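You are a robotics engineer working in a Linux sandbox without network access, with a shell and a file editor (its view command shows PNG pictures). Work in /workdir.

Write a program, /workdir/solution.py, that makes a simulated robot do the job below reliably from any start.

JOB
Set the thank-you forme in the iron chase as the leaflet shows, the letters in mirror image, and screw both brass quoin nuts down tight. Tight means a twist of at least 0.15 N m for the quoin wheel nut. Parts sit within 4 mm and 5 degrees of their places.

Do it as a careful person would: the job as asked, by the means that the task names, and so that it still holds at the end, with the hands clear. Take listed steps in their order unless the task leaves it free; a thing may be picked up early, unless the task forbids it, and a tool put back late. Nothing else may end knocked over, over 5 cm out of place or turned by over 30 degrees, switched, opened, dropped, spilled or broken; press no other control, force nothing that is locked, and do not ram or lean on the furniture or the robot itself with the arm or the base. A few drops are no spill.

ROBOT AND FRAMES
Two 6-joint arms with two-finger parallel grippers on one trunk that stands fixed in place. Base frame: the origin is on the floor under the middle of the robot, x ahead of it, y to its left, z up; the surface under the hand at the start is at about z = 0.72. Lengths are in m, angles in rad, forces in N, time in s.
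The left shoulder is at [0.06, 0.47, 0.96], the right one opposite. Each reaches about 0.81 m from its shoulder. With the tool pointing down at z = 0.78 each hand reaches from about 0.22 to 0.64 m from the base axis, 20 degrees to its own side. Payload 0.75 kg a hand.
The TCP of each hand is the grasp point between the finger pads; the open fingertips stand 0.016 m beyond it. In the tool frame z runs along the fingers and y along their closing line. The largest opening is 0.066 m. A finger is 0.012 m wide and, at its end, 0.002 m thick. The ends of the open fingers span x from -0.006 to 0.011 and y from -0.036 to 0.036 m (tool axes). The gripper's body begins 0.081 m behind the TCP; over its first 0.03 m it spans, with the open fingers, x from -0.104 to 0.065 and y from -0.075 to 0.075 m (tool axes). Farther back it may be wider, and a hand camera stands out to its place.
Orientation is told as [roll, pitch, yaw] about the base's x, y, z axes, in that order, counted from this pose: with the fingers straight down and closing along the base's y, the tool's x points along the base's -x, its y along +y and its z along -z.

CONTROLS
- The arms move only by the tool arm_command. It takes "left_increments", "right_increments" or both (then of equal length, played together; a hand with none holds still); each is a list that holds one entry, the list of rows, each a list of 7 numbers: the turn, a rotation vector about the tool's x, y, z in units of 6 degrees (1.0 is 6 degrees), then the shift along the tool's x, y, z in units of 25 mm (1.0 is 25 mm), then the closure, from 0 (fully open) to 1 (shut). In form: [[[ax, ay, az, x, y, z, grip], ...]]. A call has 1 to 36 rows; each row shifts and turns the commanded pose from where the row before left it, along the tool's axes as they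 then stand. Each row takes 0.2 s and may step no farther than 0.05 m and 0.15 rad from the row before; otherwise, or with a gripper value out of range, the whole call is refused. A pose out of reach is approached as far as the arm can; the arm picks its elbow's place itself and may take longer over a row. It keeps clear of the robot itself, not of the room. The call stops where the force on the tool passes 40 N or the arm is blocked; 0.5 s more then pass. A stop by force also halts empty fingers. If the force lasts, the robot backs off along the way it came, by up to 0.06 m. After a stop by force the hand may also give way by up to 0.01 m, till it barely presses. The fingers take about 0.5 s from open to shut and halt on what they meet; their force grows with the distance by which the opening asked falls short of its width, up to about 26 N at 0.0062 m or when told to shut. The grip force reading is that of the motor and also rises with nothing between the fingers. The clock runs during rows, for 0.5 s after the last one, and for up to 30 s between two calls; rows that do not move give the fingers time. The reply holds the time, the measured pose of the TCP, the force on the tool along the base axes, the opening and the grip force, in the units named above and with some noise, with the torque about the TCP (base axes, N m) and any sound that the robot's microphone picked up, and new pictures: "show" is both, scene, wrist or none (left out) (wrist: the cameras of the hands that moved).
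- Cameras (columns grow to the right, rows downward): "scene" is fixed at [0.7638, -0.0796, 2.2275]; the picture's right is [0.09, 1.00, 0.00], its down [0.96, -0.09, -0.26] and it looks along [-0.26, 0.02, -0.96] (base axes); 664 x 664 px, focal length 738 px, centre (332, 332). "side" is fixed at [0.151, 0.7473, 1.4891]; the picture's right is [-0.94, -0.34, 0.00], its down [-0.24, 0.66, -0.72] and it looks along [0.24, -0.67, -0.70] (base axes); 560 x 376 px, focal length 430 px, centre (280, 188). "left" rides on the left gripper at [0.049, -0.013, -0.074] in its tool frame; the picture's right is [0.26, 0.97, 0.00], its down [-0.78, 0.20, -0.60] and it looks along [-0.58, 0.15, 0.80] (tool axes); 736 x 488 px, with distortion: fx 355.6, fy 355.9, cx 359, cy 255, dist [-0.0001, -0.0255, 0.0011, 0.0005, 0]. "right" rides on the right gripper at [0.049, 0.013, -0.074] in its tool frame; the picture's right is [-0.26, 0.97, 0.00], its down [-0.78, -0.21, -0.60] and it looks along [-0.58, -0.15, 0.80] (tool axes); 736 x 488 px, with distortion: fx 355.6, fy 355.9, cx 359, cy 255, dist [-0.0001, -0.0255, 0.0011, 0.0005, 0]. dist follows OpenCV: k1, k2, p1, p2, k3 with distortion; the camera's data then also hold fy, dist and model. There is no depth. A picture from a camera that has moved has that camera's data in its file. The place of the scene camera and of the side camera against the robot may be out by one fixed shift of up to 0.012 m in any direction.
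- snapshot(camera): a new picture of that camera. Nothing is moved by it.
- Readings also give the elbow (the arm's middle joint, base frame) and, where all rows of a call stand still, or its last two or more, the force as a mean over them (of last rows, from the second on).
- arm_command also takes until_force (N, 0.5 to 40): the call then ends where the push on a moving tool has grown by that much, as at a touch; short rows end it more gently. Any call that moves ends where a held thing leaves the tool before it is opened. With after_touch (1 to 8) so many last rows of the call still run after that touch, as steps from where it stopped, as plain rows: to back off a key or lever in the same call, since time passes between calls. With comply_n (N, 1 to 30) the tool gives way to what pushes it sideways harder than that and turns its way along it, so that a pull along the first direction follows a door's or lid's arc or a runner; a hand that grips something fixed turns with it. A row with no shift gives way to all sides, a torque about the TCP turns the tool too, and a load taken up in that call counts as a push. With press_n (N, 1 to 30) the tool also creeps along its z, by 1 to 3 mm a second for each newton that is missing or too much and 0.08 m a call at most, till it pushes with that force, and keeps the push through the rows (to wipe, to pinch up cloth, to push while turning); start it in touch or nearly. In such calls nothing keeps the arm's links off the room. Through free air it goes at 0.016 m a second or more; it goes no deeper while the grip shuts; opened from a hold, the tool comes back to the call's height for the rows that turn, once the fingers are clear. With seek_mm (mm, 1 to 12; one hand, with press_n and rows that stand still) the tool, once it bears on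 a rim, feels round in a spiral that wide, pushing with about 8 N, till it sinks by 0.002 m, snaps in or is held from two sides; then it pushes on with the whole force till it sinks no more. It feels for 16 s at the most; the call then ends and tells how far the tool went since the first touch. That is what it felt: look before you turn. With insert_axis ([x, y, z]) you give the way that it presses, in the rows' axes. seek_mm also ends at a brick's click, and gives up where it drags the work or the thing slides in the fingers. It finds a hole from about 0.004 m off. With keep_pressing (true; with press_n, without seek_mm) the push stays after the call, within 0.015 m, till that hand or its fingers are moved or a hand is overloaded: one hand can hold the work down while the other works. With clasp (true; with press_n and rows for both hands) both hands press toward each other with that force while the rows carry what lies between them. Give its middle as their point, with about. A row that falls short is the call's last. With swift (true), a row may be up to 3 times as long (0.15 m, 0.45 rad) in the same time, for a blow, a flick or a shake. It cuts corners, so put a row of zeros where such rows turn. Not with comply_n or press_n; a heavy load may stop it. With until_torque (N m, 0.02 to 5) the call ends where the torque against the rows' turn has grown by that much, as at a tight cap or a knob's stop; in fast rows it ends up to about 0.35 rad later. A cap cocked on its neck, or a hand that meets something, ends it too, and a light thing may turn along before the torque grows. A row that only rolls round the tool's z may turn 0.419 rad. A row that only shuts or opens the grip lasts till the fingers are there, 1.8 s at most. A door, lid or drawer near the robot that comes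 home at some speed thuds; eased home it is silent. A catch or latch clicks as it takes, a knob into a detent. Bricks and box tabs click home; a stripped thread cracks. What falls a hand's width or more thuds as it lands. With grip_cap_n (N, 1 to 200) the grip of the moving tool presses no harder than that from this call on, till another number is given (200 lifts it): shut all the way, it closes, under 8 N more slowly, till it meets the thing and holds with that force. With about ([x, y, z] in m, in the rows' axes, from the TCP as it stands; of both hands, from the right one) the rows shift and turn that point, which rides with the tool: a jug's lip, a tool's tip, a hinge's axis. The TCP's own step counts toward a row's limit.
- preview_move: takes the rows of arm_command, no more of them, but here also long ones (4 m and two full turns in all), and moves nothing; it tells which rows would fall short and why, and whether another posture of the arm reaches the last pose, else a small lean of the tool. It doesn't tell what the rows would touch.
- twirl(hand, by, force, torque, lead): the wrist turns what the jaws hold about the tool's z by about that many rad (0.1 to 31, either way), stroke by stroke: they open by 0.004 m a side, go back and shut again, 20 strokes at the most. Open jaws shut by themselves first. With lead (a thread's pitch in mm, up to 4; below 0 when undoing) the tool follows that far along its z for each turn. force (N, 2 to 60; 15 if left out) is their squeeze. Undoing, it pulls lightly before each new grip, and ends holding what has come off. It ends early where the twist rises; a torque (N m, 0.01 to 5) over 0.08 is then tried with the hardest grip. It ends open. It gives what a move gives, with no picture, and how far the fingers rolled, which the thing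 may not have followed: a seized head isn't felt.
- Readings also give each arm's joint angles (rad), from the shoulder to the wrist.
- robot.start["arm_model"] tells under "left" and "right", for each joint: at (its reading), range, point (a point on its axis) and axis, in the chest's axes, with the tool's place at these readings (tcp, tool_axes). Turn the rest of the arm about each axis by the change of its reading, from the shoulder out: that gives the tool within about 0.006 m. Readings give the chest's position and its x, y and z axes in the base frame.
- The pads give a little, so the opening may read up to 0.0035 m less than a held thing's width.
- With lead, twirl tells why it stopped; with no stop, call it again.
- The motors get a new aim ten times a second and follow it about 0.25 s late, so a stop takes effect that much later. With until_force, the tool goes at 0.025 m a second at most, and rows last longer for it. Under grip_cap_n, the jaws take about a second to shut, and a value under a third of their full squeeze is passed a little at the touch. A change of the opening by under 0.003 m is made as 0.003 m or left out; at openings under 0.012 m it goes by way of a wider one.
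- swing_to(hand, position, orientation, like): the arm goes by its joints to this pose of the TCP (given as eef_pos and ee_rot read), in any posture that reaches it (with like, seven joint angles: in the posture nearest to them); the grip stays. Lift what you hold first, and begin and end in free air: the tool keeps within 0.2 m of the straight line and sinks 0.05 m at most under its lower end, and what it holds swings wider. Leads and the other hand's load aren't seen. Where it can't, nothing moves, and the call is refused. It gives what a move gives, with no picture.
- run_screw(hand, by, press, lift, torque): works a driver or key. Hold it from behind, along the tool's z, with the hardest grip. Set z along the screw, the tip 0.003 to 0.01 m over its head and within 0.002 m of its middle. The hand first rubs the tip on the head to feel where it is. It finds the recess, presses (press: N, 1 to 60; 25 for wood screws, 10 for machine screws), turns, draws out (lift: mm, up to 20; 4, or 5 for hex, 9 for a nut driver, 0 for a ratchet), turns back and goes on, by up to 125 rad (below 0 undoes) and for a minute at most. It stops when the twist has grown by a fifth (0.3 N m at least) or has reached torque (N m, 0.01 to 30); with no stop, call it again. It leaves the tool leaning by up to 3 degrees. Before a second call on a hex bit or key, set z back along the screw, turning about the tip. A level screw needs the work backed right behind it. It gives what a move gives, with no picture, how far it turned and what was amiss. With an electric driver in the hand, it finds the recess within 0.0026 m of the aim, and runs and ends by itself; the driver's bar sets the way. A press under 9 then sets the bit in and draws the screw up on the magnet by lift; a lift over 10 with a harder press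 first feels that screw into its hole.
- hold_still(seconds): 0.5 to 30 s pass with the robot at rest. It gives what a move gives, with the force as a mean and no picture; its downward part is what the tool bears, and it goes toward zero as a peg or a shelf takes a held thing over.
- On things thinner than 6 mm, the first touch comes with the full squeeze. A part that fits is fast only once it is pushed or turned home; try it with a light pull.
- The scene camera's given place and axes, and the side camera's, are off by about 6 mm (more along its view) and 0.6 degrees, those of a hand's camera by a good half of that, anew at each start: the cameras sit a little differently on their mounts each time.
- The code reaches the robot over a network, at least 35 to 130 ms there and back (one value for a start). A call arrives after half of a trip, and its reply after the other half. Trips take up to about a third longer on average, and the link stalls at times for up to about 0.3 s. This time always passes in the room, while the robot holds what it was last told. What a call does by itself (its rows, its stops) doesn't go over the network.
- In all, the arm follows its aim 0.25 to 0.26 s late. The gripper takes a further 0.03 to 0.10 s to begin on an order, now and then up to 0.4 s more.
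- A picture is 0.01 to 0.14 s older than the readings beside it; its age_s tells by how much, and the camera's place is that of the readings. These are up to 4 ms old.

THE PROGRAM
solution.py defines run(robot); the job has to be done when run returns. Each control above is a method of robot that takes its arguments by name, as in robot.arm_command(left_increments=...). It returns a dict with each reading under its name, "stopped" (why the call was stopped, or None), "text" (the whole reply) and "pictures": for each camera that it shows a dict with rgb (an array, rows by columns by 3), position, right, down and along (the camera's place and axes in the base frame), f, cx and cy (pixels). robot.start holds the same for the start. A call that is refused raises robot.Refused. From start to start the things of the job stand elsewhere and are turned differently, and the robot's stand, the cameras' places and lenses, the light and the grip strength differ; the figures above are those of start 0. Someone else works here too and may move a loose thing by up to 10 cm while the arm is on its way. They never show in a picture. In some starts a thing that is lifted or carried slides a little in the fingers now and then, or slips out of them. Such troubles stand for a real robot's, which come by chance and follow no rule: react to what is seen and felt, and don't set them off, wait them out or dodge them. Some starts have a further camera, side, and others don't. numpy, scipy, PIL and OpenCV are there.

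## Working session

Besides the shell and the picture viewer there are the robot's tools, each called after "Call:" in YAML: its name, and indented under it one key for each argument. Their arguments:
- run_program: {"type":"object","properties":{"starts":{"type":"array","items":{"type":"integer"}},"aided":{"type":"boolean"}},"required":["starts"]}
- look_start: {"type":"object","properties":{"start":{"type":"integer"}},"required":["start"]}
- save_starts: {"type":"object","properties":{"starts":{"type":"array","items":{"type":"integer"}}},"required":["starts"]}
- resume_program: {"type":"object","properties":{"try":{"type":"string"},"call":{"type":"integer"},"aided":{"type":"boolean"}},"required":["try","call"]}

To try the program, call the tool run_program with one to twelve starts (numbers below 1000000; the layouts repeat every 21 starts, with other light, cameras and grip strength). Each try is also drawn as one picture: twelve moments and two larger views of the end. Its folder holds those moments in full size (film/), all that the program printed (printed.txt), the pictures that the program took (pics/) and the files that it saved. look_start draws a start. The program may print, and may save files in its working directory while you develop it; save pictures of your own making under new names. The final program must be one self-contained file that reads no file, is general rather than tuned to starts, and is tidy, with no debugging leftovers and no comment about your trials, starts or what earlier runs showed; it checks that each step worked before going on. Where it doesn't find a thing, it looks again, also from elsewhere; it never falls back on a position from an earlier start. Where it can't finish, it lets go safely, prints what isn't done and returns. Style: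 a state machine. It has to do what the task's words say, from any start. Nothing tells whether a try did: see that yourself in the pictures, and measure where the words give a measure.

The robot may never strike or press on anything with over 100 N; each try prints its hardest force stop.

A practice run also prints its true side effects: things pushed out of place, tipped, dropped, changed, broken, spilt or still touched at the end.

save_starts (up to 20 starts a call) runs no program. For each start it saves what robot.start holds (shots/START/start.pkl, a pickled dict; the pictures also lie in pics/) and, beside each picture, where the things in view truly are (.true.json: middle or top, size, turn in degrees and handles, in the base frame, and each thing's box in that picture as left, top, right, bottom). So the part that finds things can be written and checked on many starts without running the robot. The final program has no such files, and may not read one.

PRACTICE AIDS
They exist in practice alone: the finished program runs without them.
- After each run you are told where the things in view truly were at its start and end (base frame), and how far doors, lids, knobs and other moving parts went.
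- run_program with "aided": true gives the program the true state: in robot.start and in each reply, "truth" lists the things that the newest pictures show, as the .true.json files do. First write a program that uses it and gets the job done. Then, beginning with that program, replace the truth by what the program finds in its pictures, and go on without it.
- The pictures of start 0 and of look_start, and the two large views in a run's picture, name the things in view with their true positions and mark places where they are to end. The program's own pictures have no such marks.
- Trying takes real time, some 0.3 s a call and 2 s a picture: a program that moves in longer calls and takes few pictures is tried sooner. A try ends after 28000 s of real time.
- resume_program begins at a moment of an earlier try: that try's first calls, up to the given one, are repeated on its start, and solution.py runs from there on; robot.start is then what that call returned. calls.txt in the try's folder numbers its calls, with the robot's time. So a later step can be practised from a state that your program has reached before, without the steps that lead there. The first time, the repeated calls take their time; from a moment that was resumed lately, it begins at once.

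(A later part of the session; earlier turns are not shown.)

```bash
cd /workdir; cat src/50_chase.py src/60_parts.py src/62_tracking.py src/65_leaflet.py
```

```text
# --------------------------------------------------------------- the chase

TABLE = 720.0
BED = 726.0
WALL = 14.0
INSIDE = (177.6, 204.2)
OUTSIDE = (209.6, 236.2)
PLATE = (226.0, 272.6)
FRAME_RIMS = rim(rectangle(*INSIDE)[::-1], WALL, 4, BRIGHT) + rim(rectangle(*OUTSIDE), WALL, 4, BRIGHT)
FRAME_BAND = rim(rectangle(*(np.add(INSIDE, OUTSIDE) / 2)), WALL, 10, BRIGHT)
STUDS = ((-75.0, 13.0), (0.0, -88.0))
STUD = (8.0, 8.0, 22.0)


def chase_shape(eye):
    """The chase's dark frame where it stands out against what lies behind it."""
    return FRAME_RIMS[~FRAME_RIMS.faces(eye)]


def frame_scores(view, poses):
    """How much the view looks like a dark frame at each of these poses, from 0 to 1."""
    samples = [view.project(moved(poses, FRAME_BAND.points + aside * FRAME_BAND.outward)) for aside in (0, 14, -22)]
    dark, outer, inner = (np.log(view.sample(view.rgb, pixels) @ BRIGHT + 8) for pixels in samples)
    free = np.prod([view.sample(view.free, pixels) for pixels in samples], 0)
    return (np.clip(np.minimum(outer, inner) - dark, -0.1, 0.3) * free).mean(1) / 0.3


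def find_chase(view):
    """The chase's rough pose from a view of the whole table, and how sure that is."""
    x, y = grid(500 + span(220, 5), span(300, 5))
    found = [(level(x, y, BED, yaw), frame_scores(view, level(x, y, BED, yaw))) for yaw in span(0.3, 0.06)]
    poses, scores = max(found, key=lambda pair: pair[1].max())
    return poses[scores.argmax()], scores.max()


class Calibration:
    """Finds the chase's pose and the arms' joint offsets from the hands' views of the chase."""
    CHASE_SPREAD = [25, 25, 0.02]
    ERROR_SPREAD = [0.016, 0.007, 0.007, 0.05, 0.05, 0.05, 0.004, 0.004]

    def __init__(self, rough):
        self.rough = rough
        self.spread = np.array(self.CHASE_SPREAD + 2 * self.ERROR_SPREAD)
        self.values = np.zeros(len(self.spread))
        self.views = []

    def chase_at(self, values):
        return self.rough @ level(values[..., 0], values[..., 1], 0, values[..., 2])

    @staticmethod
    def columns(arm):
        return slice(3, 11) if arm.side == "left" else slice(11, 19)

    def seen_at(self, view, values):
        """Where the chase would show in a view that was taken with other offsets."""
        camera = view.arm.camera(view.joints, values[..., self.columns(view.arm)])
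        return view.pose @ inverse(camera) @ self.chase_at(values)

    def square_up(self, views):
        """Offsets for which the straight edges round the chase run along its sides."""
        planes = []
        for view in views:
            ends = view.segments()
            near = np.abs(moved(inverse(self.rough), view.on_level(ends.mean(1), BED))[:, :2]) < np.add(OUTSIDE, 90) / 2
            rays = view.rays(ends[near.all(1)])
            planes.append(np.cross(rays[:, 0], rays[:, 1]))

        def misses(change):
            sides = [(inverse(view.pose) @ self.seen_at(view, self.values + change * self.spread))[:3, :2] for view in views]
            return np.concatenate([np.abs(plane @ side).min(1) / 0.002 for plane, side in zip(planes, sides)] + [change])

        change = np.zeros(len(self.values))
        for scale in (10, 4, 1.5):
            change = least_squares(misses, change, loss="cauchy", f_scale=scale, max_nfev=15).x
        return self.values + change * self.spread

    def slide(self, views, values):
        """The chase shifted to where the views show its frame best."""
        trials = np.tile(values, (31 * 31, 1))
        trials[:, :2] = np.stack(grid(span(45, 3), span(45, 3)), -1)
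        return trials[sum(frame_scores(view, self.seen_at(view, trials)) for view in views).argmax()]

    def refine(self, views, values):
        return fit(views, chase_shape, lambda trial: [self.seen_at(view, trial) for view in views],
                   self.spread, (16, 12, 9, 7, 5, 4, 4), values)

    def first_fit(self, views):
        """The best fit to these views alone, begun from several places."""
        guess, best = self.slide(views, self.square_up(views)), None
        for offset in sorted(itertools.product((0, -6, 6), repeat=2), key=length):
            found = self.refine(views, guess + np.r_[offset, np.zeros(len(guess) - 2)])
            best = found if best is None or found.share > best.share else best
            if best.share > 0.92:
                break
        return best

    def merged(self, views, values):
        """Values that come nearest to these for the new views and to the present ones for the earlier views."""
        wanted = ([(view, inverse(self.seen_at(view, values))) for view in views]
                  + [(view, inverse(self.seen_at(view, self.values))) for view in self.views])

        def misses(scaled):
            return np.concatenate([untwist(back @ self.seen_at(view, scaled * self.spread)) * [2, 2, 2, 200, 200, 200]
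                                   for view, back in wanted] + [scaled])

        return least_squares(misses, values / self.spread, max_nfev=15).x * self.spread

    def add(self, views):
        """Takes in one arm's views and says whether they agree with the chase's shape."""
        found = self.first_fit(views)
        if found.share < 0.8 or found.matched < 30 * len(views):
            return False
        self.values = self.refine(self.views + views, self.merged(views, found.values)).values
        self.views += views
        for view in self.views:
            view.arm.errors = self.values[self.columns(view.arm)]
        return True
# --------------------------------------------------------------- the parts

def mirrored(half):
    return np.r_[half, np.multiply(half, [-1, 1])[::-1]]


def half_turned(half):
    return np.r_[half, np.negative(half)]


def quartered(quarter):
    return mirrored(np.r_[quarter, np.multiply(quarter, [1, -1])[::-1]])


# For each block its width, then its face's outline and holes as seen from above: (right, up), clockwise.
GLYPHS = {
    "T": (25, mirrored([(10.5, 18.7), (10.5, 12.3), (3.2, 12.3), (3.2, -18.7)])),
    "H": (30, quartered([(6.6, 3.2), (6.6, 18.7), (12.9, 18.7)])),
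    "A": (32, mirrored([(3.5, 18.6), (14.1, -18.6), (7.3, -18.6), (4.7, -10.3)]), mirrored([(0, 6.5), (3.1, -4.9)])),
    "N": (30, half_turned([(-13.2, 18.5), (-7, 18.5), (-7, -6.6), (6.4, 18.5), (13.2, 18.5)])),
    "K": (27, [(-11.5, 18.6), (-4.8, 18.6), (5.3, 3), (5.3, 18.6), (11.5, 18.6), (11.5, -18.6), (5.3, -18.6), (5.3, -3), (1.9, -3),
               (-4.8, -18.6), (-11.5, -18.6), (-2.3, 3.5)]),
    "Y": (28, mirrored([(0, 6.3), (5.2, 18.7), (12.1, 18.7), (3.2, -2.8), (3.2, -18.7)])),
    "O": (31, quartered([(0, 18.6), (6.9, 16.8), (12.3, 11.2), (14, 0)]),
          quartered([(0, 12.3), (3.7, 11.2), (6.8, 8.1), (7.5, 0)])),
    "U": (29, mirrored([(0, -12.2), (3.3, -11.3), (5.5, -8.8), (6.3, -5.7), (6.3, 18.7), (12.6, 18.7), (12.6, -6.3), (10.8, -12.3),
                        (6.4, -16.8), (0, -18.6)])),
    "heart": (28, mirrored([(0, 7), (2.7, 9.2), (5.8, 10), (9.4, 9), (11.7, 6.1), (12.1, 2.7), (11, -0.1),
                            (0, -12.9)])),
    "E": (24, [(-10, 18.5), (10, 18.5), (10, -18.5), (-10, -18.5), (-10, -12.2), (3.7, -12.2), (3.7, -3.1), (-8, -3.1),
               (-8, 3.1), (3.7, 3.1), (3.7, 12.2), (-10, 12.2)]),
    "L": (23, [(3.1, 18.6), (9.2, 18.6), (9.2, -18.6), (-9.2, -18.6), (-9.2, -12.5), (3.1, -12.5)]),
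}
STENCIL_STEP = 0.5
QUOIN_HOLE = 9.4
NUT_HOLE = 8.4


def stencil_of(*layers):
    """A picture (rows along x) of polygons, each painted with its value over the ones before."""
    half = int(max(length(np.array(polygon)).max() for polygon, _ in layers) / STENCIL_STEP) + 4
    image = np.zeros((2 * half + 1, 2 * half + 1), np.float32)
    for polygon, value in layers:
        cv2.fillPoly(image, [np.round((polygon[:, ::-1] / STENCIL_STEP + half) * 16).astype(np.int32)], value, shift=4)
    return image


class Kind:
    """A kind of part: its size and edges, and a stencil that is 1 where it has its tint and -1 where it has not.

    A tint is the logarithm of red over green and of green over blue, less the table's; without one, dark counts.
    """

    def __init__(self, name, size, period, rims, tint, stencil, stencil_z, body=()):
        self.name, self.size, self.period, self.rims, self.body = name, size, period, rims, list(body)
        self.tint, self.stencil, self.stencil_z = tint, stencil, stencil_z
        stride = max(2, len(stencil) // 60)
        inner = np.abs(cv2.blur(stencil, (3, 3))) > 0.99
        rows, columns = (axis * stride for axis in np.nonzero(inner[::stride, ::stride]))
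        self.spots = np.c_[(np.c_[rows, columns] - len(stencil) // 2) * STENCIL_STEP, np.full(len(rows), stencil_z)]
        self.tinted = stencil[rows, columns] > 0

    def shape(self, eye, whole=False):
        """The edges that show from the eye; whole, also those that need a bare background."""
        outlines = [outline.silhouette(eye, depth) for outline, depth in self.rims + self.body * whole]
        return sum(outlines[1:], outlines[0])

    def kernel(self, yaw, step):
        """The stencil, turned and coarsened, with weights that sum to 1 on the tint and to -1 off it."""
        middle, half = len(self.stencil) // 2, int(len(self.stencil) * STENCIL_STEP / step / 2) + 1
        warp = cv2.getRotationMatrix2D((middle, middle), np.degrees(yaw), STENCIL_STEP / step) + [0, 0, half - middle]
        kernel = cv2.warpAffine(cv2.blur(self.stencil, (3, 3)), warp, (2 * half + 1, 2 * half + 1))
        on, off = np.maximum(kernel, 0), np.maximum(-kernel, 0)
        return on / on.sum() - off / off.sum()


def block_kind(name, width, face, *holes):
    face, *holes = (np.array(polygon, float)[::-1, ::-1] * [1, -1] for polygon in (face, *holes))
    rims = [(rim(polygon, 23, 2, GREEN), 3) for polygon in [face] + [hole[::-1] for hole in holes]]
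    stencil = stencil_of((rectangle(42, width), 1), (face, -1), *((hole, 1) for hole in holes))
    return Kind(name, (42, width, 23), np.pi if name in "HNO" else 2 * np.pi, rims, (0.235, 0.39), stencil, 22,
                [(rim(rectangle(42, width), 20, 2, -YELLOW), 20)])


def bar_kind(name, long, wide, tint, contrast):
    stencil = stencil_of((rectangle(long + 24, wide + 24), -1), (rectangle(long + 8, wide + 8), 0),
                         (rectangle(long, wide), 1))
    return Kind(name, (long, wide, 14), np.pi, [(rim(rectangle(long, wide), 14, 3, -contrast), 14)], tint, stencil, 7)


BLOCKS = {name: block_kind(name, *glyph) for name, glyph in GLYPHS.items()}
WIDE = bar_kind("wide furniture", 144, 27, (0.145, 0.27), YELLOW)
NARROW = bar_kind("narrow furniture", 150, 16, (0.23, 0.14), RED)
REGLET = bar_kind("reglet", 144, 12, (0.8, 0.05), RED)
QUOIN = Kind("quoin", (176, 26, 14), np.pi,
             [(rim(rectangle(176, 26), 14, 3, BRIGHT, True), 0), (rim(circle(QUOIN_HOLE, 24), 14, 2, BRIGHT), 0)], None,
             stencil_of((circle(24, 16), -1), (circle(13, 16), 0), (circle(8, 16), 1)), 14)
NUT = Kind("nut", (24, 24, 8), 0,
           [(rim(circle(23.6, 32), 8, 3, -YELLOW), 8), (rim(circle(NUT_HOLE, 16), 8, 2, YELLOW), 0)], (0.18, 0.6),
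           stencil_of((circle(44, 16), -1), (circle(32, 16), 0), (circle(23, 16), 1), (circle(11, 16), -1)), 7)
KINDS = [*BLOCKS.values(), WIDE, NARROW, REGLET, QUOIN, NUT]


@dataclass(eq=False)
class Thing:
    kind: Kind
    pose: np.ndarray
    score: float = 0.0

    @property
    def box(self):
        return Box(self.pose, self.kind.size)

    def overlaps(self, other):
        """Whether the two cannot both be where they are taken to be."""
        def reaches(one, two):
            spine = np.outer(np.linspace(-0.5, 0.5, 21), [one.kind.size[0] - one.kind.size[1], 0, 0]) + [0, 0, 4]
            return two.box.distance(moved(one.pose, spine)).min() < one.kind.size[1] / 4
        return reaches(self, other) or reaches(other, self)


class Spotter:
    """Finds the parts that lie on the table or on the chase's bed in one view."""
    STEP = 2.0

    def __init__(self, view, blockers, bed):
        self.view, self.blockers, self.bed = view, blockers, bed
        x, y = np.meshgrid(np.arange(150, 820, 4 * self.STEP), np.arange(-760, 720, 4 * self.STEP), indexing="ij")
        points = np.stack([x, y, np.full_like(x, TABLE + 14)], -1)
        clear = self.clear(points.reshape(-1, 3)).reshape(x.shape)
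        middle = clear & (np.abs(y) < 490)
        self.table = np.median(np.log(view.colours(points[middle if middle.sum() > 40 else y == 0]) + 10), 0)
        left, top, wide, high = cv2.boundingRect(clear.astype(np.uint8))
        steps = np.moveaxis(np.mgrid[:4 * high + 1, :4 * wide + 1, :1], 0, -1)[:, :, 0]
        self.points = points[top, left] * [1, 1, 0] + self.STEP * steps
        self.open = self.clear(self.points.reshape(-1, 3) + [0, 0, TABLE + 14]).reshape(steps.shape[:2])
        self.maps = {}

    def clear(self, points):
        """Whether these points are in view, near enough and seen steeply enough."""
        way = self.view.eye - points
        return self.view.sees(points, self.blockers) & (length(way) < 450) & (way[:, 2] > 0.65 * length(way))

    def shades(self, points):
        """The tints (as complex numbers) and the lightness at these points."""
        red, green, blue = np.moveaxis(np.log(self.view.colours(points) + 10) - self.table, -1, 0)
        return red - green + 1j * (green - blue), green

    def tone(self, kind, points):
        """How far the colours at these points have the kind's tint, from 0 to 1; on a block, 0 is ink."""
        tints, lightness = self.shades(points)
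        dark = np.clip(-lightness / 0.8, 0, 1)
        if kind.tint is None:
            return dark
        ratio = tints / complex(*kind.tint)
        tinted = np.minimum(np.abs(ratio), 1) * np.exp(-(np.angle(ratio) / 0.4) ** 2)
        return 0.5 + (tinted - dark * (1 - tinted) ** 0.5) / 2 if kind.name in BLOCKS else tinted

    def candidates(self, kind):
        """Rough poses at which the kind's stencil fits."""
        if kind.tint not in self.maps:
            tone = self.tone(kind, self.points + [0, 0, TABLE + kind.stencil_z])
            unknown = 0.5 if kind.name in BLOCKS else 0.2
            self.maps[kind.tint] = np.where(self.open, tone, unknown).astype(np.float32)
        tone = self.maps[kind.tint]
        if (tone > 0.7).sum() < 4:
            return []
        yaws = [0.0] if kind in (QUOIN, NUT) else np.arange(0, kind.period - 0.01, np.pi / min(kind.size[0] // 2.3, 45))
        scores = np.array([cv2.filter2D(tone, -1, kind.kernel(yaw, self.STEP)) for yaw in yaws])
        best = scores.max(0)
        peaks = np.argwhere((best == ndimage.maximum_filter(best, 13)) & (best > 0.35))
        return [Thing(kind, level(*self.points[i, j, :2], TABLE, yaws[scores[:, i, j].argmax()]), best[i, j])
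                for i, j in peaks]

    def on_bare_table(self, thing):
        ring = moved(thing.pose, rim(rectangle(*np.add(thing.kind.size[:2], 16)), 0, 4, BRIGHT).points)
        tints, lightness = self.shades(ring[self.view.sees(ring, self.blockers + [thing.box])])
        return ((np.abs(tints) < 0.17) & (lightness > -0.9)).sum() / max(len(tints), 1)

    def check(self, rough):
        """The thing with its edges fitted and a score from 0 to 1 for how well it matches."""
        kind, pose = rough.kind, rough.pose
        if self.bed.distance(origin(pose)[None])[0] < 1:
            pose = raised(pose, BED - origin(pose)[2])
        if kind is QUOIN:
            poses = pose @ turn(2, span(np.pi / 2, 0.015))
            pose = poses[edge_scores(self.view, kind.rims[0][0], poses, 1.5).argmax()]
        spread = [3 if kind is QUOIN else kind.size[0] / 12, 3, 0, 0, 0, 0.08 if kind.period else 0]
        found = fit_pose([self.view], kind.shape, pose, spread, (7, 5, 4), self.blockers)
        thing, spots = Thing(kind, found.pose), moved(found.pose, kind.spots)
        clear, tone = self.clear(spots), self.tone(kind, spots)
        on, off = clear & kind.tinted, clear & ~kind.tinted
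        in_view = self.clear(moved(found.pose, kind.rims[0][0].points)).mean()
        if min(in_view, on.sum() / kind.tinted.sum()) > (0.55 if kind.size[0] > 100 else 0.85) and off.any():
            thing.score = ((tone[on].mean() - tone[off].mean()) * found.share * (0.6 + 0.4 * in_view)
                           * min(1, self.on_bare_table(thing) / 0.7))
        return thing

    def misses(self, thing):
        """Whether the thing's place is in full view and the thing is not there."""
        return self.clear(thing.box.surface(15)).all() and self.check(thing).score < 0.1

    def things(self, least=0.35):
        rough = [thing for kind in KINDS for thing in self.candidates(kind)]
        rough = [thing for thing in rough if not any(
            other.kind.tint == thing.kind.tint and other.score > thing.score + 0.12
            and length(origin(other.pose - thing.pose)) < 25 for other in rough)]
        kept = []
        for thing in sorted(map(self.check, rough), key=lambda thing: -thing.score):
            if thing.score > least and not any(thing.overlaps(other) for other in kept):
                kept.append(thing)
        return kept
def find_near(view, thing, reach, blockers):
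    """Fits a thing that lies within reach of its last known pose."""
    kind = thing.kind
    outline = visible_outline(view, kind.shape, thing.pose, blockers)
    swing = reach / kind.size[0] * 1.5 * bool(kind.period)
    x, y, yaw = grid(span(reach, 1.2), span(reach, 1.2), span(swing, 2.5 / kind.size[0]))
    poses = thing.pose @ level(x, y, 0, yaw)
    scores = -0.002 * (np.hypot(x, y) + np.abs(yaw) * kind.size[0] / 2)
    if len(outline.points):
        scores += edge_scores(view, outline, poses, 1.0)
    spread = [2, 2, 0.2, 0, 0, 3 / kind.size[0] * bool(kind.period)]
    return fit_pose([view], kind.shape, poses[scores.argmax()], spread, (7, 5, 4), blockers)


def find_in_hand(view, arm):
    """Fits the load, which may have slid and swung between the fingers."""
    tip, held = arm.pose @ shift(*TIP), shift(*-TIP) @ arm.in_hand
    return fit([view], lambda eye: arm.load.kind.shape(eye, whole=True), lambda values: [tip @ twist(values) @ held],
               np.array([2, 0.7, 1.2, 0.015, 0.04, 0.02]), (22, 15, 10, 7, 5, 4))


def centred(in_hand, grip):
    """A part's pose in the hand once the fingers have shut on it, which takes up any error across them."""
    error = untwist(in_hand @ grip)
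    return twist(error * [1, 0, 1, 0, 1, 0]) @ inverse(grip)
# ------------------------------------------------------------- the leaflet

LEAFLET = (305.0, 420.0)
LEAFLET_LEAN = np.radians(30)
LEAFLET_FACE = turn(1, LEAFLET_LEAN - np.pi / 2)
TILTED_PANEL = np.array([(48, 42), (-36, 54), (-48, -45), (38, -66)])
PANELS = [TILTED_PANEL + middle for middle in ((202, 140), (198, 5), (198, -130), (57, 140), (74, 4))]
PANELS.append(rectangle(105, 122) + (72, -137))
LEAFLET_PRINT = sum((rim(panel, 0, 20, BRIGHT) for panel in PANELS[1:]), rim(PANELS[0], 0, 20, BRIGHT)).placed(LEAFLET_FACE)


def find_leaflet(view):
    """The pose of the middle of the leaflet's foot, by its six dark pictures, and how sure that is."""
    def best(poses, aside):
        scores = edge_scores(view, LEAFLET_PRINT, poses, aside)
        return poses[scores.argmax()], scores.max()

    x, y = grid(700 + span(168, 12), span(480, 12))
    pose, _ = max((best(level(x, y, TABLE, yaw), 10) for yaw in span(0.56, 0.07)), key=lambda pair: pair[1])
    x, y, yaw = grid(span(14, 2), span(14, 2), span(0.07, 0.01))
    return best(pose @ level(x, y, 0, yaw), 4)


def leaflet_box(foot, width=LEAFLET[1] + 30):
    """The room that the leaflet and its stand take, with some to spare."""
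    return Box(foot @ turn(1, LEAFLET_LEAN) @ shift(94, 0, -10), (200, width, LEAFLET[0] + 30))
```

```bash
cd /workdir; cat src/70_room.py src/75_forme.py src/80_plans.py src/85_survey.py
```

```text
# ------------------------------------------------- the room and ways through it

TABLE_TOP = Box(shift(500, 0, TABLE - 50), (2000, 2000, 50))
STAND = [Box(shift(-20, 0, TABLE), (400, 1400, 82))] + [Box(shift(x, y, TABLE), (150, 150, 300))
                                                       for x, y, _ in SHOULDERS.values()]
JOINT_MARGIN = 0.035


def clearance(points, boxes, most=40.0):
    """The least distance of each set of points (last but one axis) from the boxes, up to most."""
    least = np.full(points.shape[:-2], float(most))
    middles = (points.min(-2) + points.max(-2)) / 2
    radii = length(points.max(-2) - middles)
    for box in boxes:
        near = box.distance(middles.reshape(-1, 3)).reshape(radii.shape) - radii < least
        if near.any():
            least[near] = np.minimum(least[near], box.distance(points[near]).min(-1))
    return least


class Room:
    """What is known to stand on the table."""

    def __init__(self):
        self.chase = None
        self.leaflet = leaflet_box(shift(560, 0, TABLE), 1600)
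        self.loose = []
        self.placed = {}

    def walls(self):
        thick = (OUTSIDE[0] - INSIDE[0]) / 2
        x, y = (np.array(INSIDE) + thick) / 2
        return ([Box(self.chase @ shift(side * x, 0, 0), (thick, OUTSIDE[1], WALL)) for side in (1, -1)]
                + [Box(self.chase @ shift(0, side * y, 0), (OUTSIDE[0], thick, WALL)) for side in (1, -1)])

    def studs(self):
        return [Box(self.chase @ shift(*stud, 0), STUD) for stud in STUDS]

    def bed(self):
        return Box(raised(self.chase, TABLE - BED), (*PLATE, BED - TABLE))

    def boxes(self, *left_out):
        return [thing.box for thing in self.loose + list(self.placed.values()) if thing not in left_out]

    def obstacles(self, *left_out):
        return STAND + [self.leaflet] + ([] if self.chase is None else self.walls() + self.studs()) + self.boxes(*left_out)

    def forget(self, thing):
        self.loose = [other for other in self.loose if other is not thing]
        self.placed = {slot: other for slot, other in self.placed.items() if other is not thing}

    def spot(self, view):
        """Brings the loose things up to date with a view; gives its spotter and what it found."""
        spotter = Spotter(view, self.obstacles(*self.loose), self.bed())
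        found = [new for new in spotter.things() if not any(
            old.kind is not new.kind and old.score > new.score + 0.1 and old.overlaps(new) for old in self.loose)]
        self.loose = found + [old for old in self.loose
                              if not any(old.overlaps(new) for new in found) and not spotter.misses(old)]
        return spotter, found

    def route(self, arm, end):
        """The lowest clear way to a pose: up, across and down."""
        points = np.concatenate([finger_points(max(arm.opening, arm.asked_opening), (0, 15, 35)), BODY_POINTS])
        if arm.load:
            points = np.concatenate([points, Box(arm.in_hand, arm.load.kind.size).surface(12)])
        boxes = self.obstacles(arm.load) + [TABLE_TOP]
        start, best = arm.pose, None
        heights = tip_of(start)[2], tip_of(end)[2]
        detours = sorted(itertools.product(range(0, 260, 12), (0, -50, 50, -120)), key=lambda way: way[0] + abs(way[1]) / 3)
        for rise, bulge in detours:
            first, last = (raised(pose, max(0, min(heights) + rise - z)) for pose, z in zip((start, end), heights))
            across = sweep(arm.side, first, last, np.linspace(0, 1, 40), bulge)
            if arm.slack(across)[1:-1].min() < min(0.01, arm.slack(start)):
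                continue
            wanted = np.minimum(10, 3 + 0.25 * np.minimum(*(length(origin(across - pose)) for pose in (start, end))))
            spare = (clearance(moved(across, points), boxes, 12) - wanted).min()
            if best is None or spare > best[0] + 0.5:
                best = spare, first, last, bulge
            if spare >= 0:
                break
        if best is None:
            raise Setback("no way to the pose")
        _, first, last, bulge = best
        legs = [sweep(arm.side, first, last, eased(first, last, 22 if arm.load else 30), bulge)]
        if origin(first - start)[2] > 1:
            legs.insert(0, straight(start, first, eased(start, first, 20)))
        if origin(last - end)[2] > 1:
            legs.append(straight(last, end, eased(last, end, 20)))
        return np.concatenate(legs)

    def viewpoint(self, arm, sights, distance, facing=None, slant=0.0):
        """A pose from which the arm's camera has these points in clear view, from about that slant.

        Facing tells how far the hand is turned from pointing away from its shoulder; left out, it turns little.
        """
        target = sights.mean(0)
        away = np.arctan2(*(target - SHOULDERS[arm.side])[1::-1])
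        turns = span(2.4, 0.3) if facing is None else facing + span(0.25, 0.25)
        yaw, lean, roll, far = grid(away + turns, span(0.9, 0.1), span(0.6, 0.15), [1.0, 1.2, 1.5])
        poses = hand_pose(0, 0, 0, yaw, lean, roll)
        camera = poses @ arm.mount
        ray = camera[:, :3, :3] @ [0, -0.34, 0.94]
        poses[:, :3, 3] += target - ray * (distance * far)[:, None] - origin(camera)
        cost = (np.arccos(-ray[:, 2]) - slant) ** 2 + 0.3 * roll ** 2 + 0.5 * (far - 1)
        cost += 0.02 * wrap(yaw - heading(arm.pose)) ** 2 * (facing is None)
        poses, cost = (values[arm.slack(poses) > 0.08] for values in (poses, cost))
        cost += 1 - arm.blank.sees(moved(inverse(poses), sights)).mean(1)
        points = np.concatenate([finger_points(FULL_OPENING, (0, 35)), BODY_POINTS])
        for pose in poses[np.argsort(cost)[:300]]:
            placed = moved(pose, points)
            if placed[:, 2].min() > TABLE + 45 and clearance(placed[None], self.obstacles())[0] > 18:
                return pose
        return None
# --------------------------------------------------------------- the forme

@dataclass(eq=False)
class Slot:
    """A part's place in the chase's frame, with the forme pushed into the far left corner."""
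    kind: Kind
    pose: np.ndarray


def forme():
    """The slots in the leaflet's order."""
    far, left = np.array(INSIDE) / 2
    side_x, x = far - NARROW.size[0] / 2, far
    slots = [Slot(NARROW, shift(side_x, left - NARROW.size[1] / 2, 0))]
    rows = [[WIDE], [BLOCKS[name] for name in "KNAHT"], [REGLET], [BLOCKS[name] for name in ("heart", *"UOY", "heart")],
            [WIDE]]
    for row in rows:
        y = left - NARROW.size[1]
        for kind in row:
            upright = kind.name in BLOCKS
            deep, wide = kind.size[:2] if upright else kind.size[1::-1]
            slots.append(Slot(kind, level(x - deep / 2, y - wide / 2, 0, 0 if upright else np.pi / 2)))
            y -= wide
        x -= deep
    slots.append(Slot(NARROW, shift(side_x, y - NARROW.size[1] / 2, 0)))
    slots += [Slot(QUOIN, level(*stud, 0, yaw)) for stud, yaw in zip(STUDS, (np.pi / 2, 0))]
    return slots + [Slot(NUT, shift(*stud, WALL)) for stud in STUDS]
# ---------------------------------------------------------------- planning

HOVER = 40.0
RELEASE = 3.5
APPROACH = 12.0
LOW_FINGERS = (0, 3, 6, 9, 13, 17, 22)
GAPS = np.array([3, 5, 7, 9, 12, 16, 21, 27, 36, 48, 62, 80.0])
PUSH_ROOM = 16.5
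STAGING_COST = 5.0
NUT_STROKE = 1.0
NUT_OPENING = 35.0


@dataclass
class Grips:
    """Poses of the hand in a part's frame, with the width between the fingers and a cost for each."""
    poses: np.ndarray
    widths: np.ndarray
    costs: np.ndarray

    def __getitem__(self, keep):
        return Grips(self.poses[keep], self.widths[keep], self.costs[keep])

    def clearance(self, parts, extra, boxes):
        """How far the hand, so much wider open, stays from the boxes with each grip on a part at its pose."""
        hands, least = parts @ self.poses, np.zeros(len(self.poses))
        for width in np.unique(self.widths):
            these = self.widths == width
            least[these] = clearance(moved(hands[these], finger_points(width + extra, LOW_FINGERS)), boxes, 6)
        return np.minimum(least, clearance(moved(hands, BODY_POINTS), boxes + [TABLE_TOP], 14) - 8)


def grips_for(kind):
    long, wide, _ = kind.size
    if kind is NUT:
        offsets, heights, yaws = [0], [1.5], np.arange(12) * np.pi / 6
    elif kind is QUOIN:
        offsets, heights, yaws = [0], [6.5], [0, np.pi]
    elif kind.name in BLOCKS:
        offsets, heights, yaws = [0], [8, 12], np.arange(4) * np.pi / 2
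    else:
        offsets, heights, yaws = np.array([-1, -0.8, -0.4, 0, 0.4, 0.8, 1]) * (long / 2 - 8), [5, 7], [0, np.pi]
    offset, height, yaw, lean = grid(offsets, heights, yaws, span(0.66, 0.11))
    ahead = 4 * np.tan(lean)
    lowest = np.maximum(height, (heights[0] if kind is QUOIN else 1.5) + 5 * np.abs(np.sin(lean)))
    poses = hand_pose(offset + ahead * np.cos(yaw), ahead * np.sin(yaw), lowest, yaw, lean)
    costs = 10 * lean ** 2 + (offset / 38) ** 2 + 0.3 * (height - heights[0]) + (0.3 + 8 * lean ** 2) * (lean < 0)
    return Grips(poses, np.where(np.abs(np.sin(yaw)) > 0.9, long, wide), costs)


def reaches(arm, hands, margin=JOINT_MARGIN):
    return (arm.slack(hands) > margin) & (arm.slack(raised(hands, HOVER)) > margin)


def twins(thing):
    """The poses in which the thing looks as it does."""
    return [thing.pose, thing.pose @ turn(2, np.pi)] if thing.kind.period == np.pi else [thing.pose]


def set_downs(room, slot, thing):
    """Where a part may be let go on its way into a slot, with a cost for each pose.

    Type and furniture go down a little way off, to leave room for the fingers, and are pushed home afterwards.
    """
    goal = room.chase @ slot.pose
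    if slot.kind is QUOIN:
        return raised(goal, 8.5)[None], np.zeros(1)
    if slot.kind is NUT:
        return goal @ shift(0, 0, 4) @ turn(2, np.arange(18) * np.pi / 9), np.zeros(18)
    x, y, yaw = grid(GAPS, GAPS, span(0.06 if slot.kind.size[0] > 100 else 0, 0.03))
    poses = shift(-x, -y, 0) @ slot.pose @ turn(2, yaw)
    points = moved(poses, Box(np.eye(4), slot.kind.size).surface(4))
    low, high = points.min(1)[:, :2], moved(slot.pose, Box(np.eye(4), slot.kind.size).surface(50)).max(0)[:2]
    usable = (low + np.array(INSIDE) / 2 > PUSH_ROOM - 100 * np.abs(yaw)[:, None]).all(1)
    for stud in STUDS:
        passing = moved(shift(-x, -y, 0) @ slot.pose, Box(np.eye(4), slot.kind.size).surface(50)).min(1)[:, :2]
        usable &= ~((passing < np.add(stud, 5)) & (high > np.subtract(stud, 5))).all(1)
    spare = clearance(moved(room.chase, points), room.obstacles(thing), 5)
    usable &= spare > 1.8
    costs = 0.08 * (x + y) + 0.0007 * (x ** 2 + y ** 2) + 10 * np.abs(yaw) + 0.6 * np.maximum(0, 3.5 - spare) ** 2
    return (room.chase @ poses)[usable], costs[usable]


def placing_costs(room, arms, slot, thing, grips, margin=JOINT_MARGIN):
    """The set-downs, and what it costs each arm (first axis) to reach each (second) with each grip (third)."""
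    poses, costs = set_downs(room, slot, thing)
    hands = poses[:, None] @ grips.poses
    able = np.array([reaches(arm, hands, margin) for arm in arms])
    if slot.kind is NUT:
        able &= [reaches(arm, (poses @ turn(2, -NUT_STROKE))[:, None] @ grips.poses, margin) for arm in arms]
    total = np.full(able.shape, np.inf)
    for index in np.argsort(costs):
        worth = (able[:, index] & (costs[index] < total.min(1))).any(0)
        if worth.any():
            others = room.obstacles(thing)
            spare = grips[worth].clearance(poses[index], RELEASE, others)
            cost = np.where(spare > 0.2, costs[index] + 0.4 * np.maximum(0, 2.5 - spare) ** 2, np.inf)
            total[:, index, worth] = np.where(able[:, index, worth], cost, np.inf)
    return poses, total


def staging_spots(room, thing):
    """Free poses on the table between the arms, with a cost for each."""
    x, y, yaw = grid(np.arange(215, 440, 16), span(280, 20), np.arange(0, max(thing.kind.period, 0.1) - 0.01, np.pi / 8))
    poses = level(x, y, TABLE, yaw)
    spare = clearance(moved(poses, Box(np.eye(4), thing.kind.size).surface(12)), room.obstacles(thing) + [room.bed()], 35)
    return poses[spare > 12], ((35 - spare) / 15)[spare > 12] ** 2


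@dataclass
class Transfer:
    """One arm's pick of a thing, and the pose that it is taken to: a set-down, or a staging spot for another pick."""
    arm: Arm
    grip: np.ndarray
    width: float
    target: np.ndarray
    staged: bool


def plan_transfer(room, arms, slot, thing):
    grips, options = grips_for(thing.kind), []
    poses, placing = placing_costs(room, arms, slot, thing, grips)
    spots, spot_costs = staging_spots(room, thing)
    onward = 60 + length(origin(spots)[:, :2] - (280, 0)) / 20
    at_spots = [reaches(arm, spots[:, None] @ grips.poses) for arm in arms]
    for able, costs in zip(at_spots, placing.min(1, initial=np.inf) + grips.costs):
        onward = np.minimum(onward, np.where(able, costs, np.inf).min(1))
    for pose, (index, arm) in itertools.product(twins(thing), enumerate(arms)):
        spare = grips.clearance(pose, APPROACH, room.obstacles(thing))
        picking = np.where(reaches(arm, pose @ grips.poses) & (spare > 0.5), grips.costs + 0.1 * (6 - spare) ** 2, np.inf)
        turned = inverse(thing.pose) @ pose
        for targets, costs, staged in ((poses, placing[index] + picking, False), (spots, np.where(
                at_spots[index], (spot_costs + onward + STAGING_COST)[:, None] + picking, np.inf), True)):
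            for best in np.argsort(costs, axis=None)[:40]:
                target, grip = np.unravel_index(best, costs.shape)
                if not staged or grips[[grip]].clearance(targets[target], APPROACH, room.obstacles(thing))[0] > 2:
                    options.append((costs[target, grip], Transfer(arm, turned @ grips.poses[grip], grips.widths[grip],
                                                                  targets[target] @ turned, staged)))
                    break
    cost, transfer = min(options, key=lambda option: option[0], default=(np.inf, None))
    if cost == np.inf:
        raise Setback("no way to take it")
    return transfer


@dataclass
class Push:
    arm: Arm
    opening: float
    start: np.ndarray
    end: np.ndarray
    outcome: np.ndarray


def gaps_to(chase, thing, goal):
    """How far the thing's corners, at most, are short of their places along the chase's two axes."""
    corners = Box(np.eye(4), thing.kind.size).surface(500)
    pose = min(twins(thing), key=lambda twin: abs(wrap(heading(twin) - heading(goal))))
    return ((moved(goal, corners) - moved(pose, corners)) @ chase[:3, :2]).max(0)


def plan_push(room, arms, thing, goal, axis, beyond):
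    """A stroke of the fingertips that drives a thing along an axis of the chase, towards its goal and so far beyond."""
    way = room.chase @ turn(2, axis * np.pi / 2)
    corners, home = (moved(inverse(way) @ pose, Box(np.eye(4), thing.kind.size).surface(50)) for pose in (thing.pose, goal))
    face, middle, top = corners[:, 0].min(), corners[:, 1].mean(), min(thing.kind.size[2], 20)
    breadth, best = np.ptp(home[:, 1]), (np.inf, None)
    for opening in [0] + [opening for opening in (16, 56) if opening < breadth - 22]:
        spin, lean, roll, low, run_up, aside = grid(np.arange(0, 4, 2 if opening else 1) * np.pi / 2, span(0.72, 0.12),
                                                    span(0.6, 0.1), [4, 7.5], [5, 2.5], span(20 * (opening > 30), 20))
        hands = turn(0, roll) @ turn(1, -lean) @ turn(2, spin) @ DOWN @ shift(*-TIP)
        points = moved(hands, finger_points(opening, np.arange(0, 26, 1.5)))
        rise = low - points[..., 2].min(1)
        ahead = np.where(points[..., 2] + rise[:, None] < top, points[..., 0], -99)
        front = ahead.max(1)
        touching = ahead > front[:, None] - 0.6
        sides = [end_of(np.where(touching, points[..., 1], np.nan), axis=1) for end_of in (np.nanmin, np.nanmax)]
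        spread = np.minimum(sides[1] - sides[0], breadth)
        overhang = front - points[:, ahead.shape[1] // 2 * np.array([[0], [1]]) + np.arange(10), 0].max((1, 2))
        stop = np.minimum(home[:, 0].min(), face + 14 + 2 * spread)
        start, arrive = (way @ shift(x - front, middle + aside - (sides[0] + sides[1]) / 2, rise) @ hands
                         for x in (face - run_up, stop))
        end = way @ shift(beyond * (stop == home[:, 0].min()), 0, 0) @ inverse(way) @ arrive
        costs = (5 * (lean ** 2 + roll ** 2) + 6 * (overhang / (top - low)) ** 2 - np.sqrt(spread) / 2 + 0.2 * low
                 - 0.5 * run_up + 0.05 * np.abs(aside) + np.where((opening > 0) & (spread < opening), np.inf, 0))
        fingers, others = finger_points(opening, LOW_FINGERS), room.obstacles(thing)
        for arm in arms:
            usable = reaches(arm, start) & (arm.slack(end) > JOINT_MARGIN) & (costs < best[0] + 2)
            if not usable.any():
                continue
            first, last = start[usable], arrive[usable]
            spare = np.minimum.reduce([clearance(moved(first, fingers), others, 5)] + [
                clearance(moved(hand, fingers), others, 3) + 2.5 for hand in ((first + last) / 2, last)] + [
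                clearance(moved(hand, BODY_POINTS), others + [TABLE_TOP], 14) - 8 for hand in (first, last)])
            total = np.where(spare > 0.8, costs[usable] + 0.25 * np.maximum(0, 3.5 - spare) ** 2, np.inf)
            total += 1.5 * arm.parked + 0.1 * wrap(heading(first) - heading(arm.pose)) ** 2
            if total.min() < best[0]:
                pick = total.argmin()
                outcome = shift(*way[:3, 0] * (stop[usable][pick] - corners[:, 0].min())) @ thing.pose
                best = total[pick], Push(arm, opening, first[pick], end[usable][pick], outcome)
    return best[1]


def plan_strokes(room, arms, nut, seat):
    """An arm and its poses along a long clockwise turn about a nut's stud, leaning as little as need be."""
    yaws, options = -np.arange(0, 4 * np.pi, 0.1), []
    fingers, others = finger_points(NUT_OPENING, LOW_FINGERS), room.obstacles(nut)
    for arm, lean in itertools.product(arms, np.arange(0, 0.75, 0.05)):
        hands = seat @ turn(2, yaws) @ hand_pose(4 * np.tan(lean), 0, 3 + 5 * np.sin(lean), 0, lean)
        usable = (reaches(arm, hands) & (clearance(moved(hands, fingers), others, 3) > 1.5)
                  & (clearance(moved(hands, BODY_POINTS), others + [TABLE_TOP], 10) > 8))
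        usable[1:] &= np.abs(np.diff(arm.joints_for(hands), axis=0)).max(1) < 0.25
        runs, count = ndimage.label(usable)
        if count:
            run = hands[runs == np.bincount(runs)[1:].argmax() + 1]
            run = run[max(0, len(run) // 2 - 16):][:32]
            options.append((20 / len(run) + 4 * lean + 0.2 * arm.parked, arm, run))
    if not options:
        raise Setback("no way to turn the nut")
    return min(options, key=lambda option: option[0])[1:]
# ---------------------------------------------------------- searching the table

class Coverage:
    """The spots on the table that the arms can reach, and which of them a search has yet to see."""
    DISTANCES = (290, 215, 250)
    FACINGS = (0.0, 1.2, -1.2)
    SLIVER = 11

    def __init__(self, near, left_out):
        x, y = grid(np.arange(235, 800, 30), span(690, 30))
        spots = np.c_[x, y, np.full_like(y, TABLE + 14)]
        reach = np.min([length((spots - shoulder)[:, :2]) for shoulder in SHOULDERS.values()], 0)
        self.spots = spots[(reach < 730) & (clearance(spots[:, None], left_out) > 30)]
        self.neighbours = length(self.spots[:, None] - self.spots) < 125
        self.unseen = np.ones(len(self.spots), bool)
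        self.near, self.round = near, 0

    def next_spots(self, side):
        """A patch of unseen spots: a large one, near the place of interest and on this arm's side of the table."""
        gains = self.gains()
        costs = (length(self.spots - self.near) / 120 - np.sqrt(gains) / 2 + 10 * (gains < self.SLIVER)
                 + 3 * (self.spots[:, 1] * SHOULDERS[side][1] < 0))
        first = np.where(self.unseen, costs, np.inf).argmin()
        best = np.where(self.neighbours[first], gains - length(self.spots - self.spots[first]) / 30, -np.inf).argmax()
        patch = self.spots[self.neighbours[best] & self.unseen]
        self.unseen &= length(self.spots - self.spots[first]) > 35
        return patch

    def tick_off(self, spotter):
        around = [spotter.clear(self.spots + offset) for offset in np.c_[circle(44, 4), np.zeros(4)]]
        self.unseen &= ~np.all(around, 0)

    def gains(self):
        """How many unseen spots lie round each spot."""
        return (self.neighbours & self.unseen).sum(1)

    def roughly_done(self):
        return not (self.gains()[self.unseen] >= self.SLIVER).any()

    def next_round(self):
        self.unseen[:] = True
        self.round += 1
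        return self.round < len(self.DISTANCES)
```

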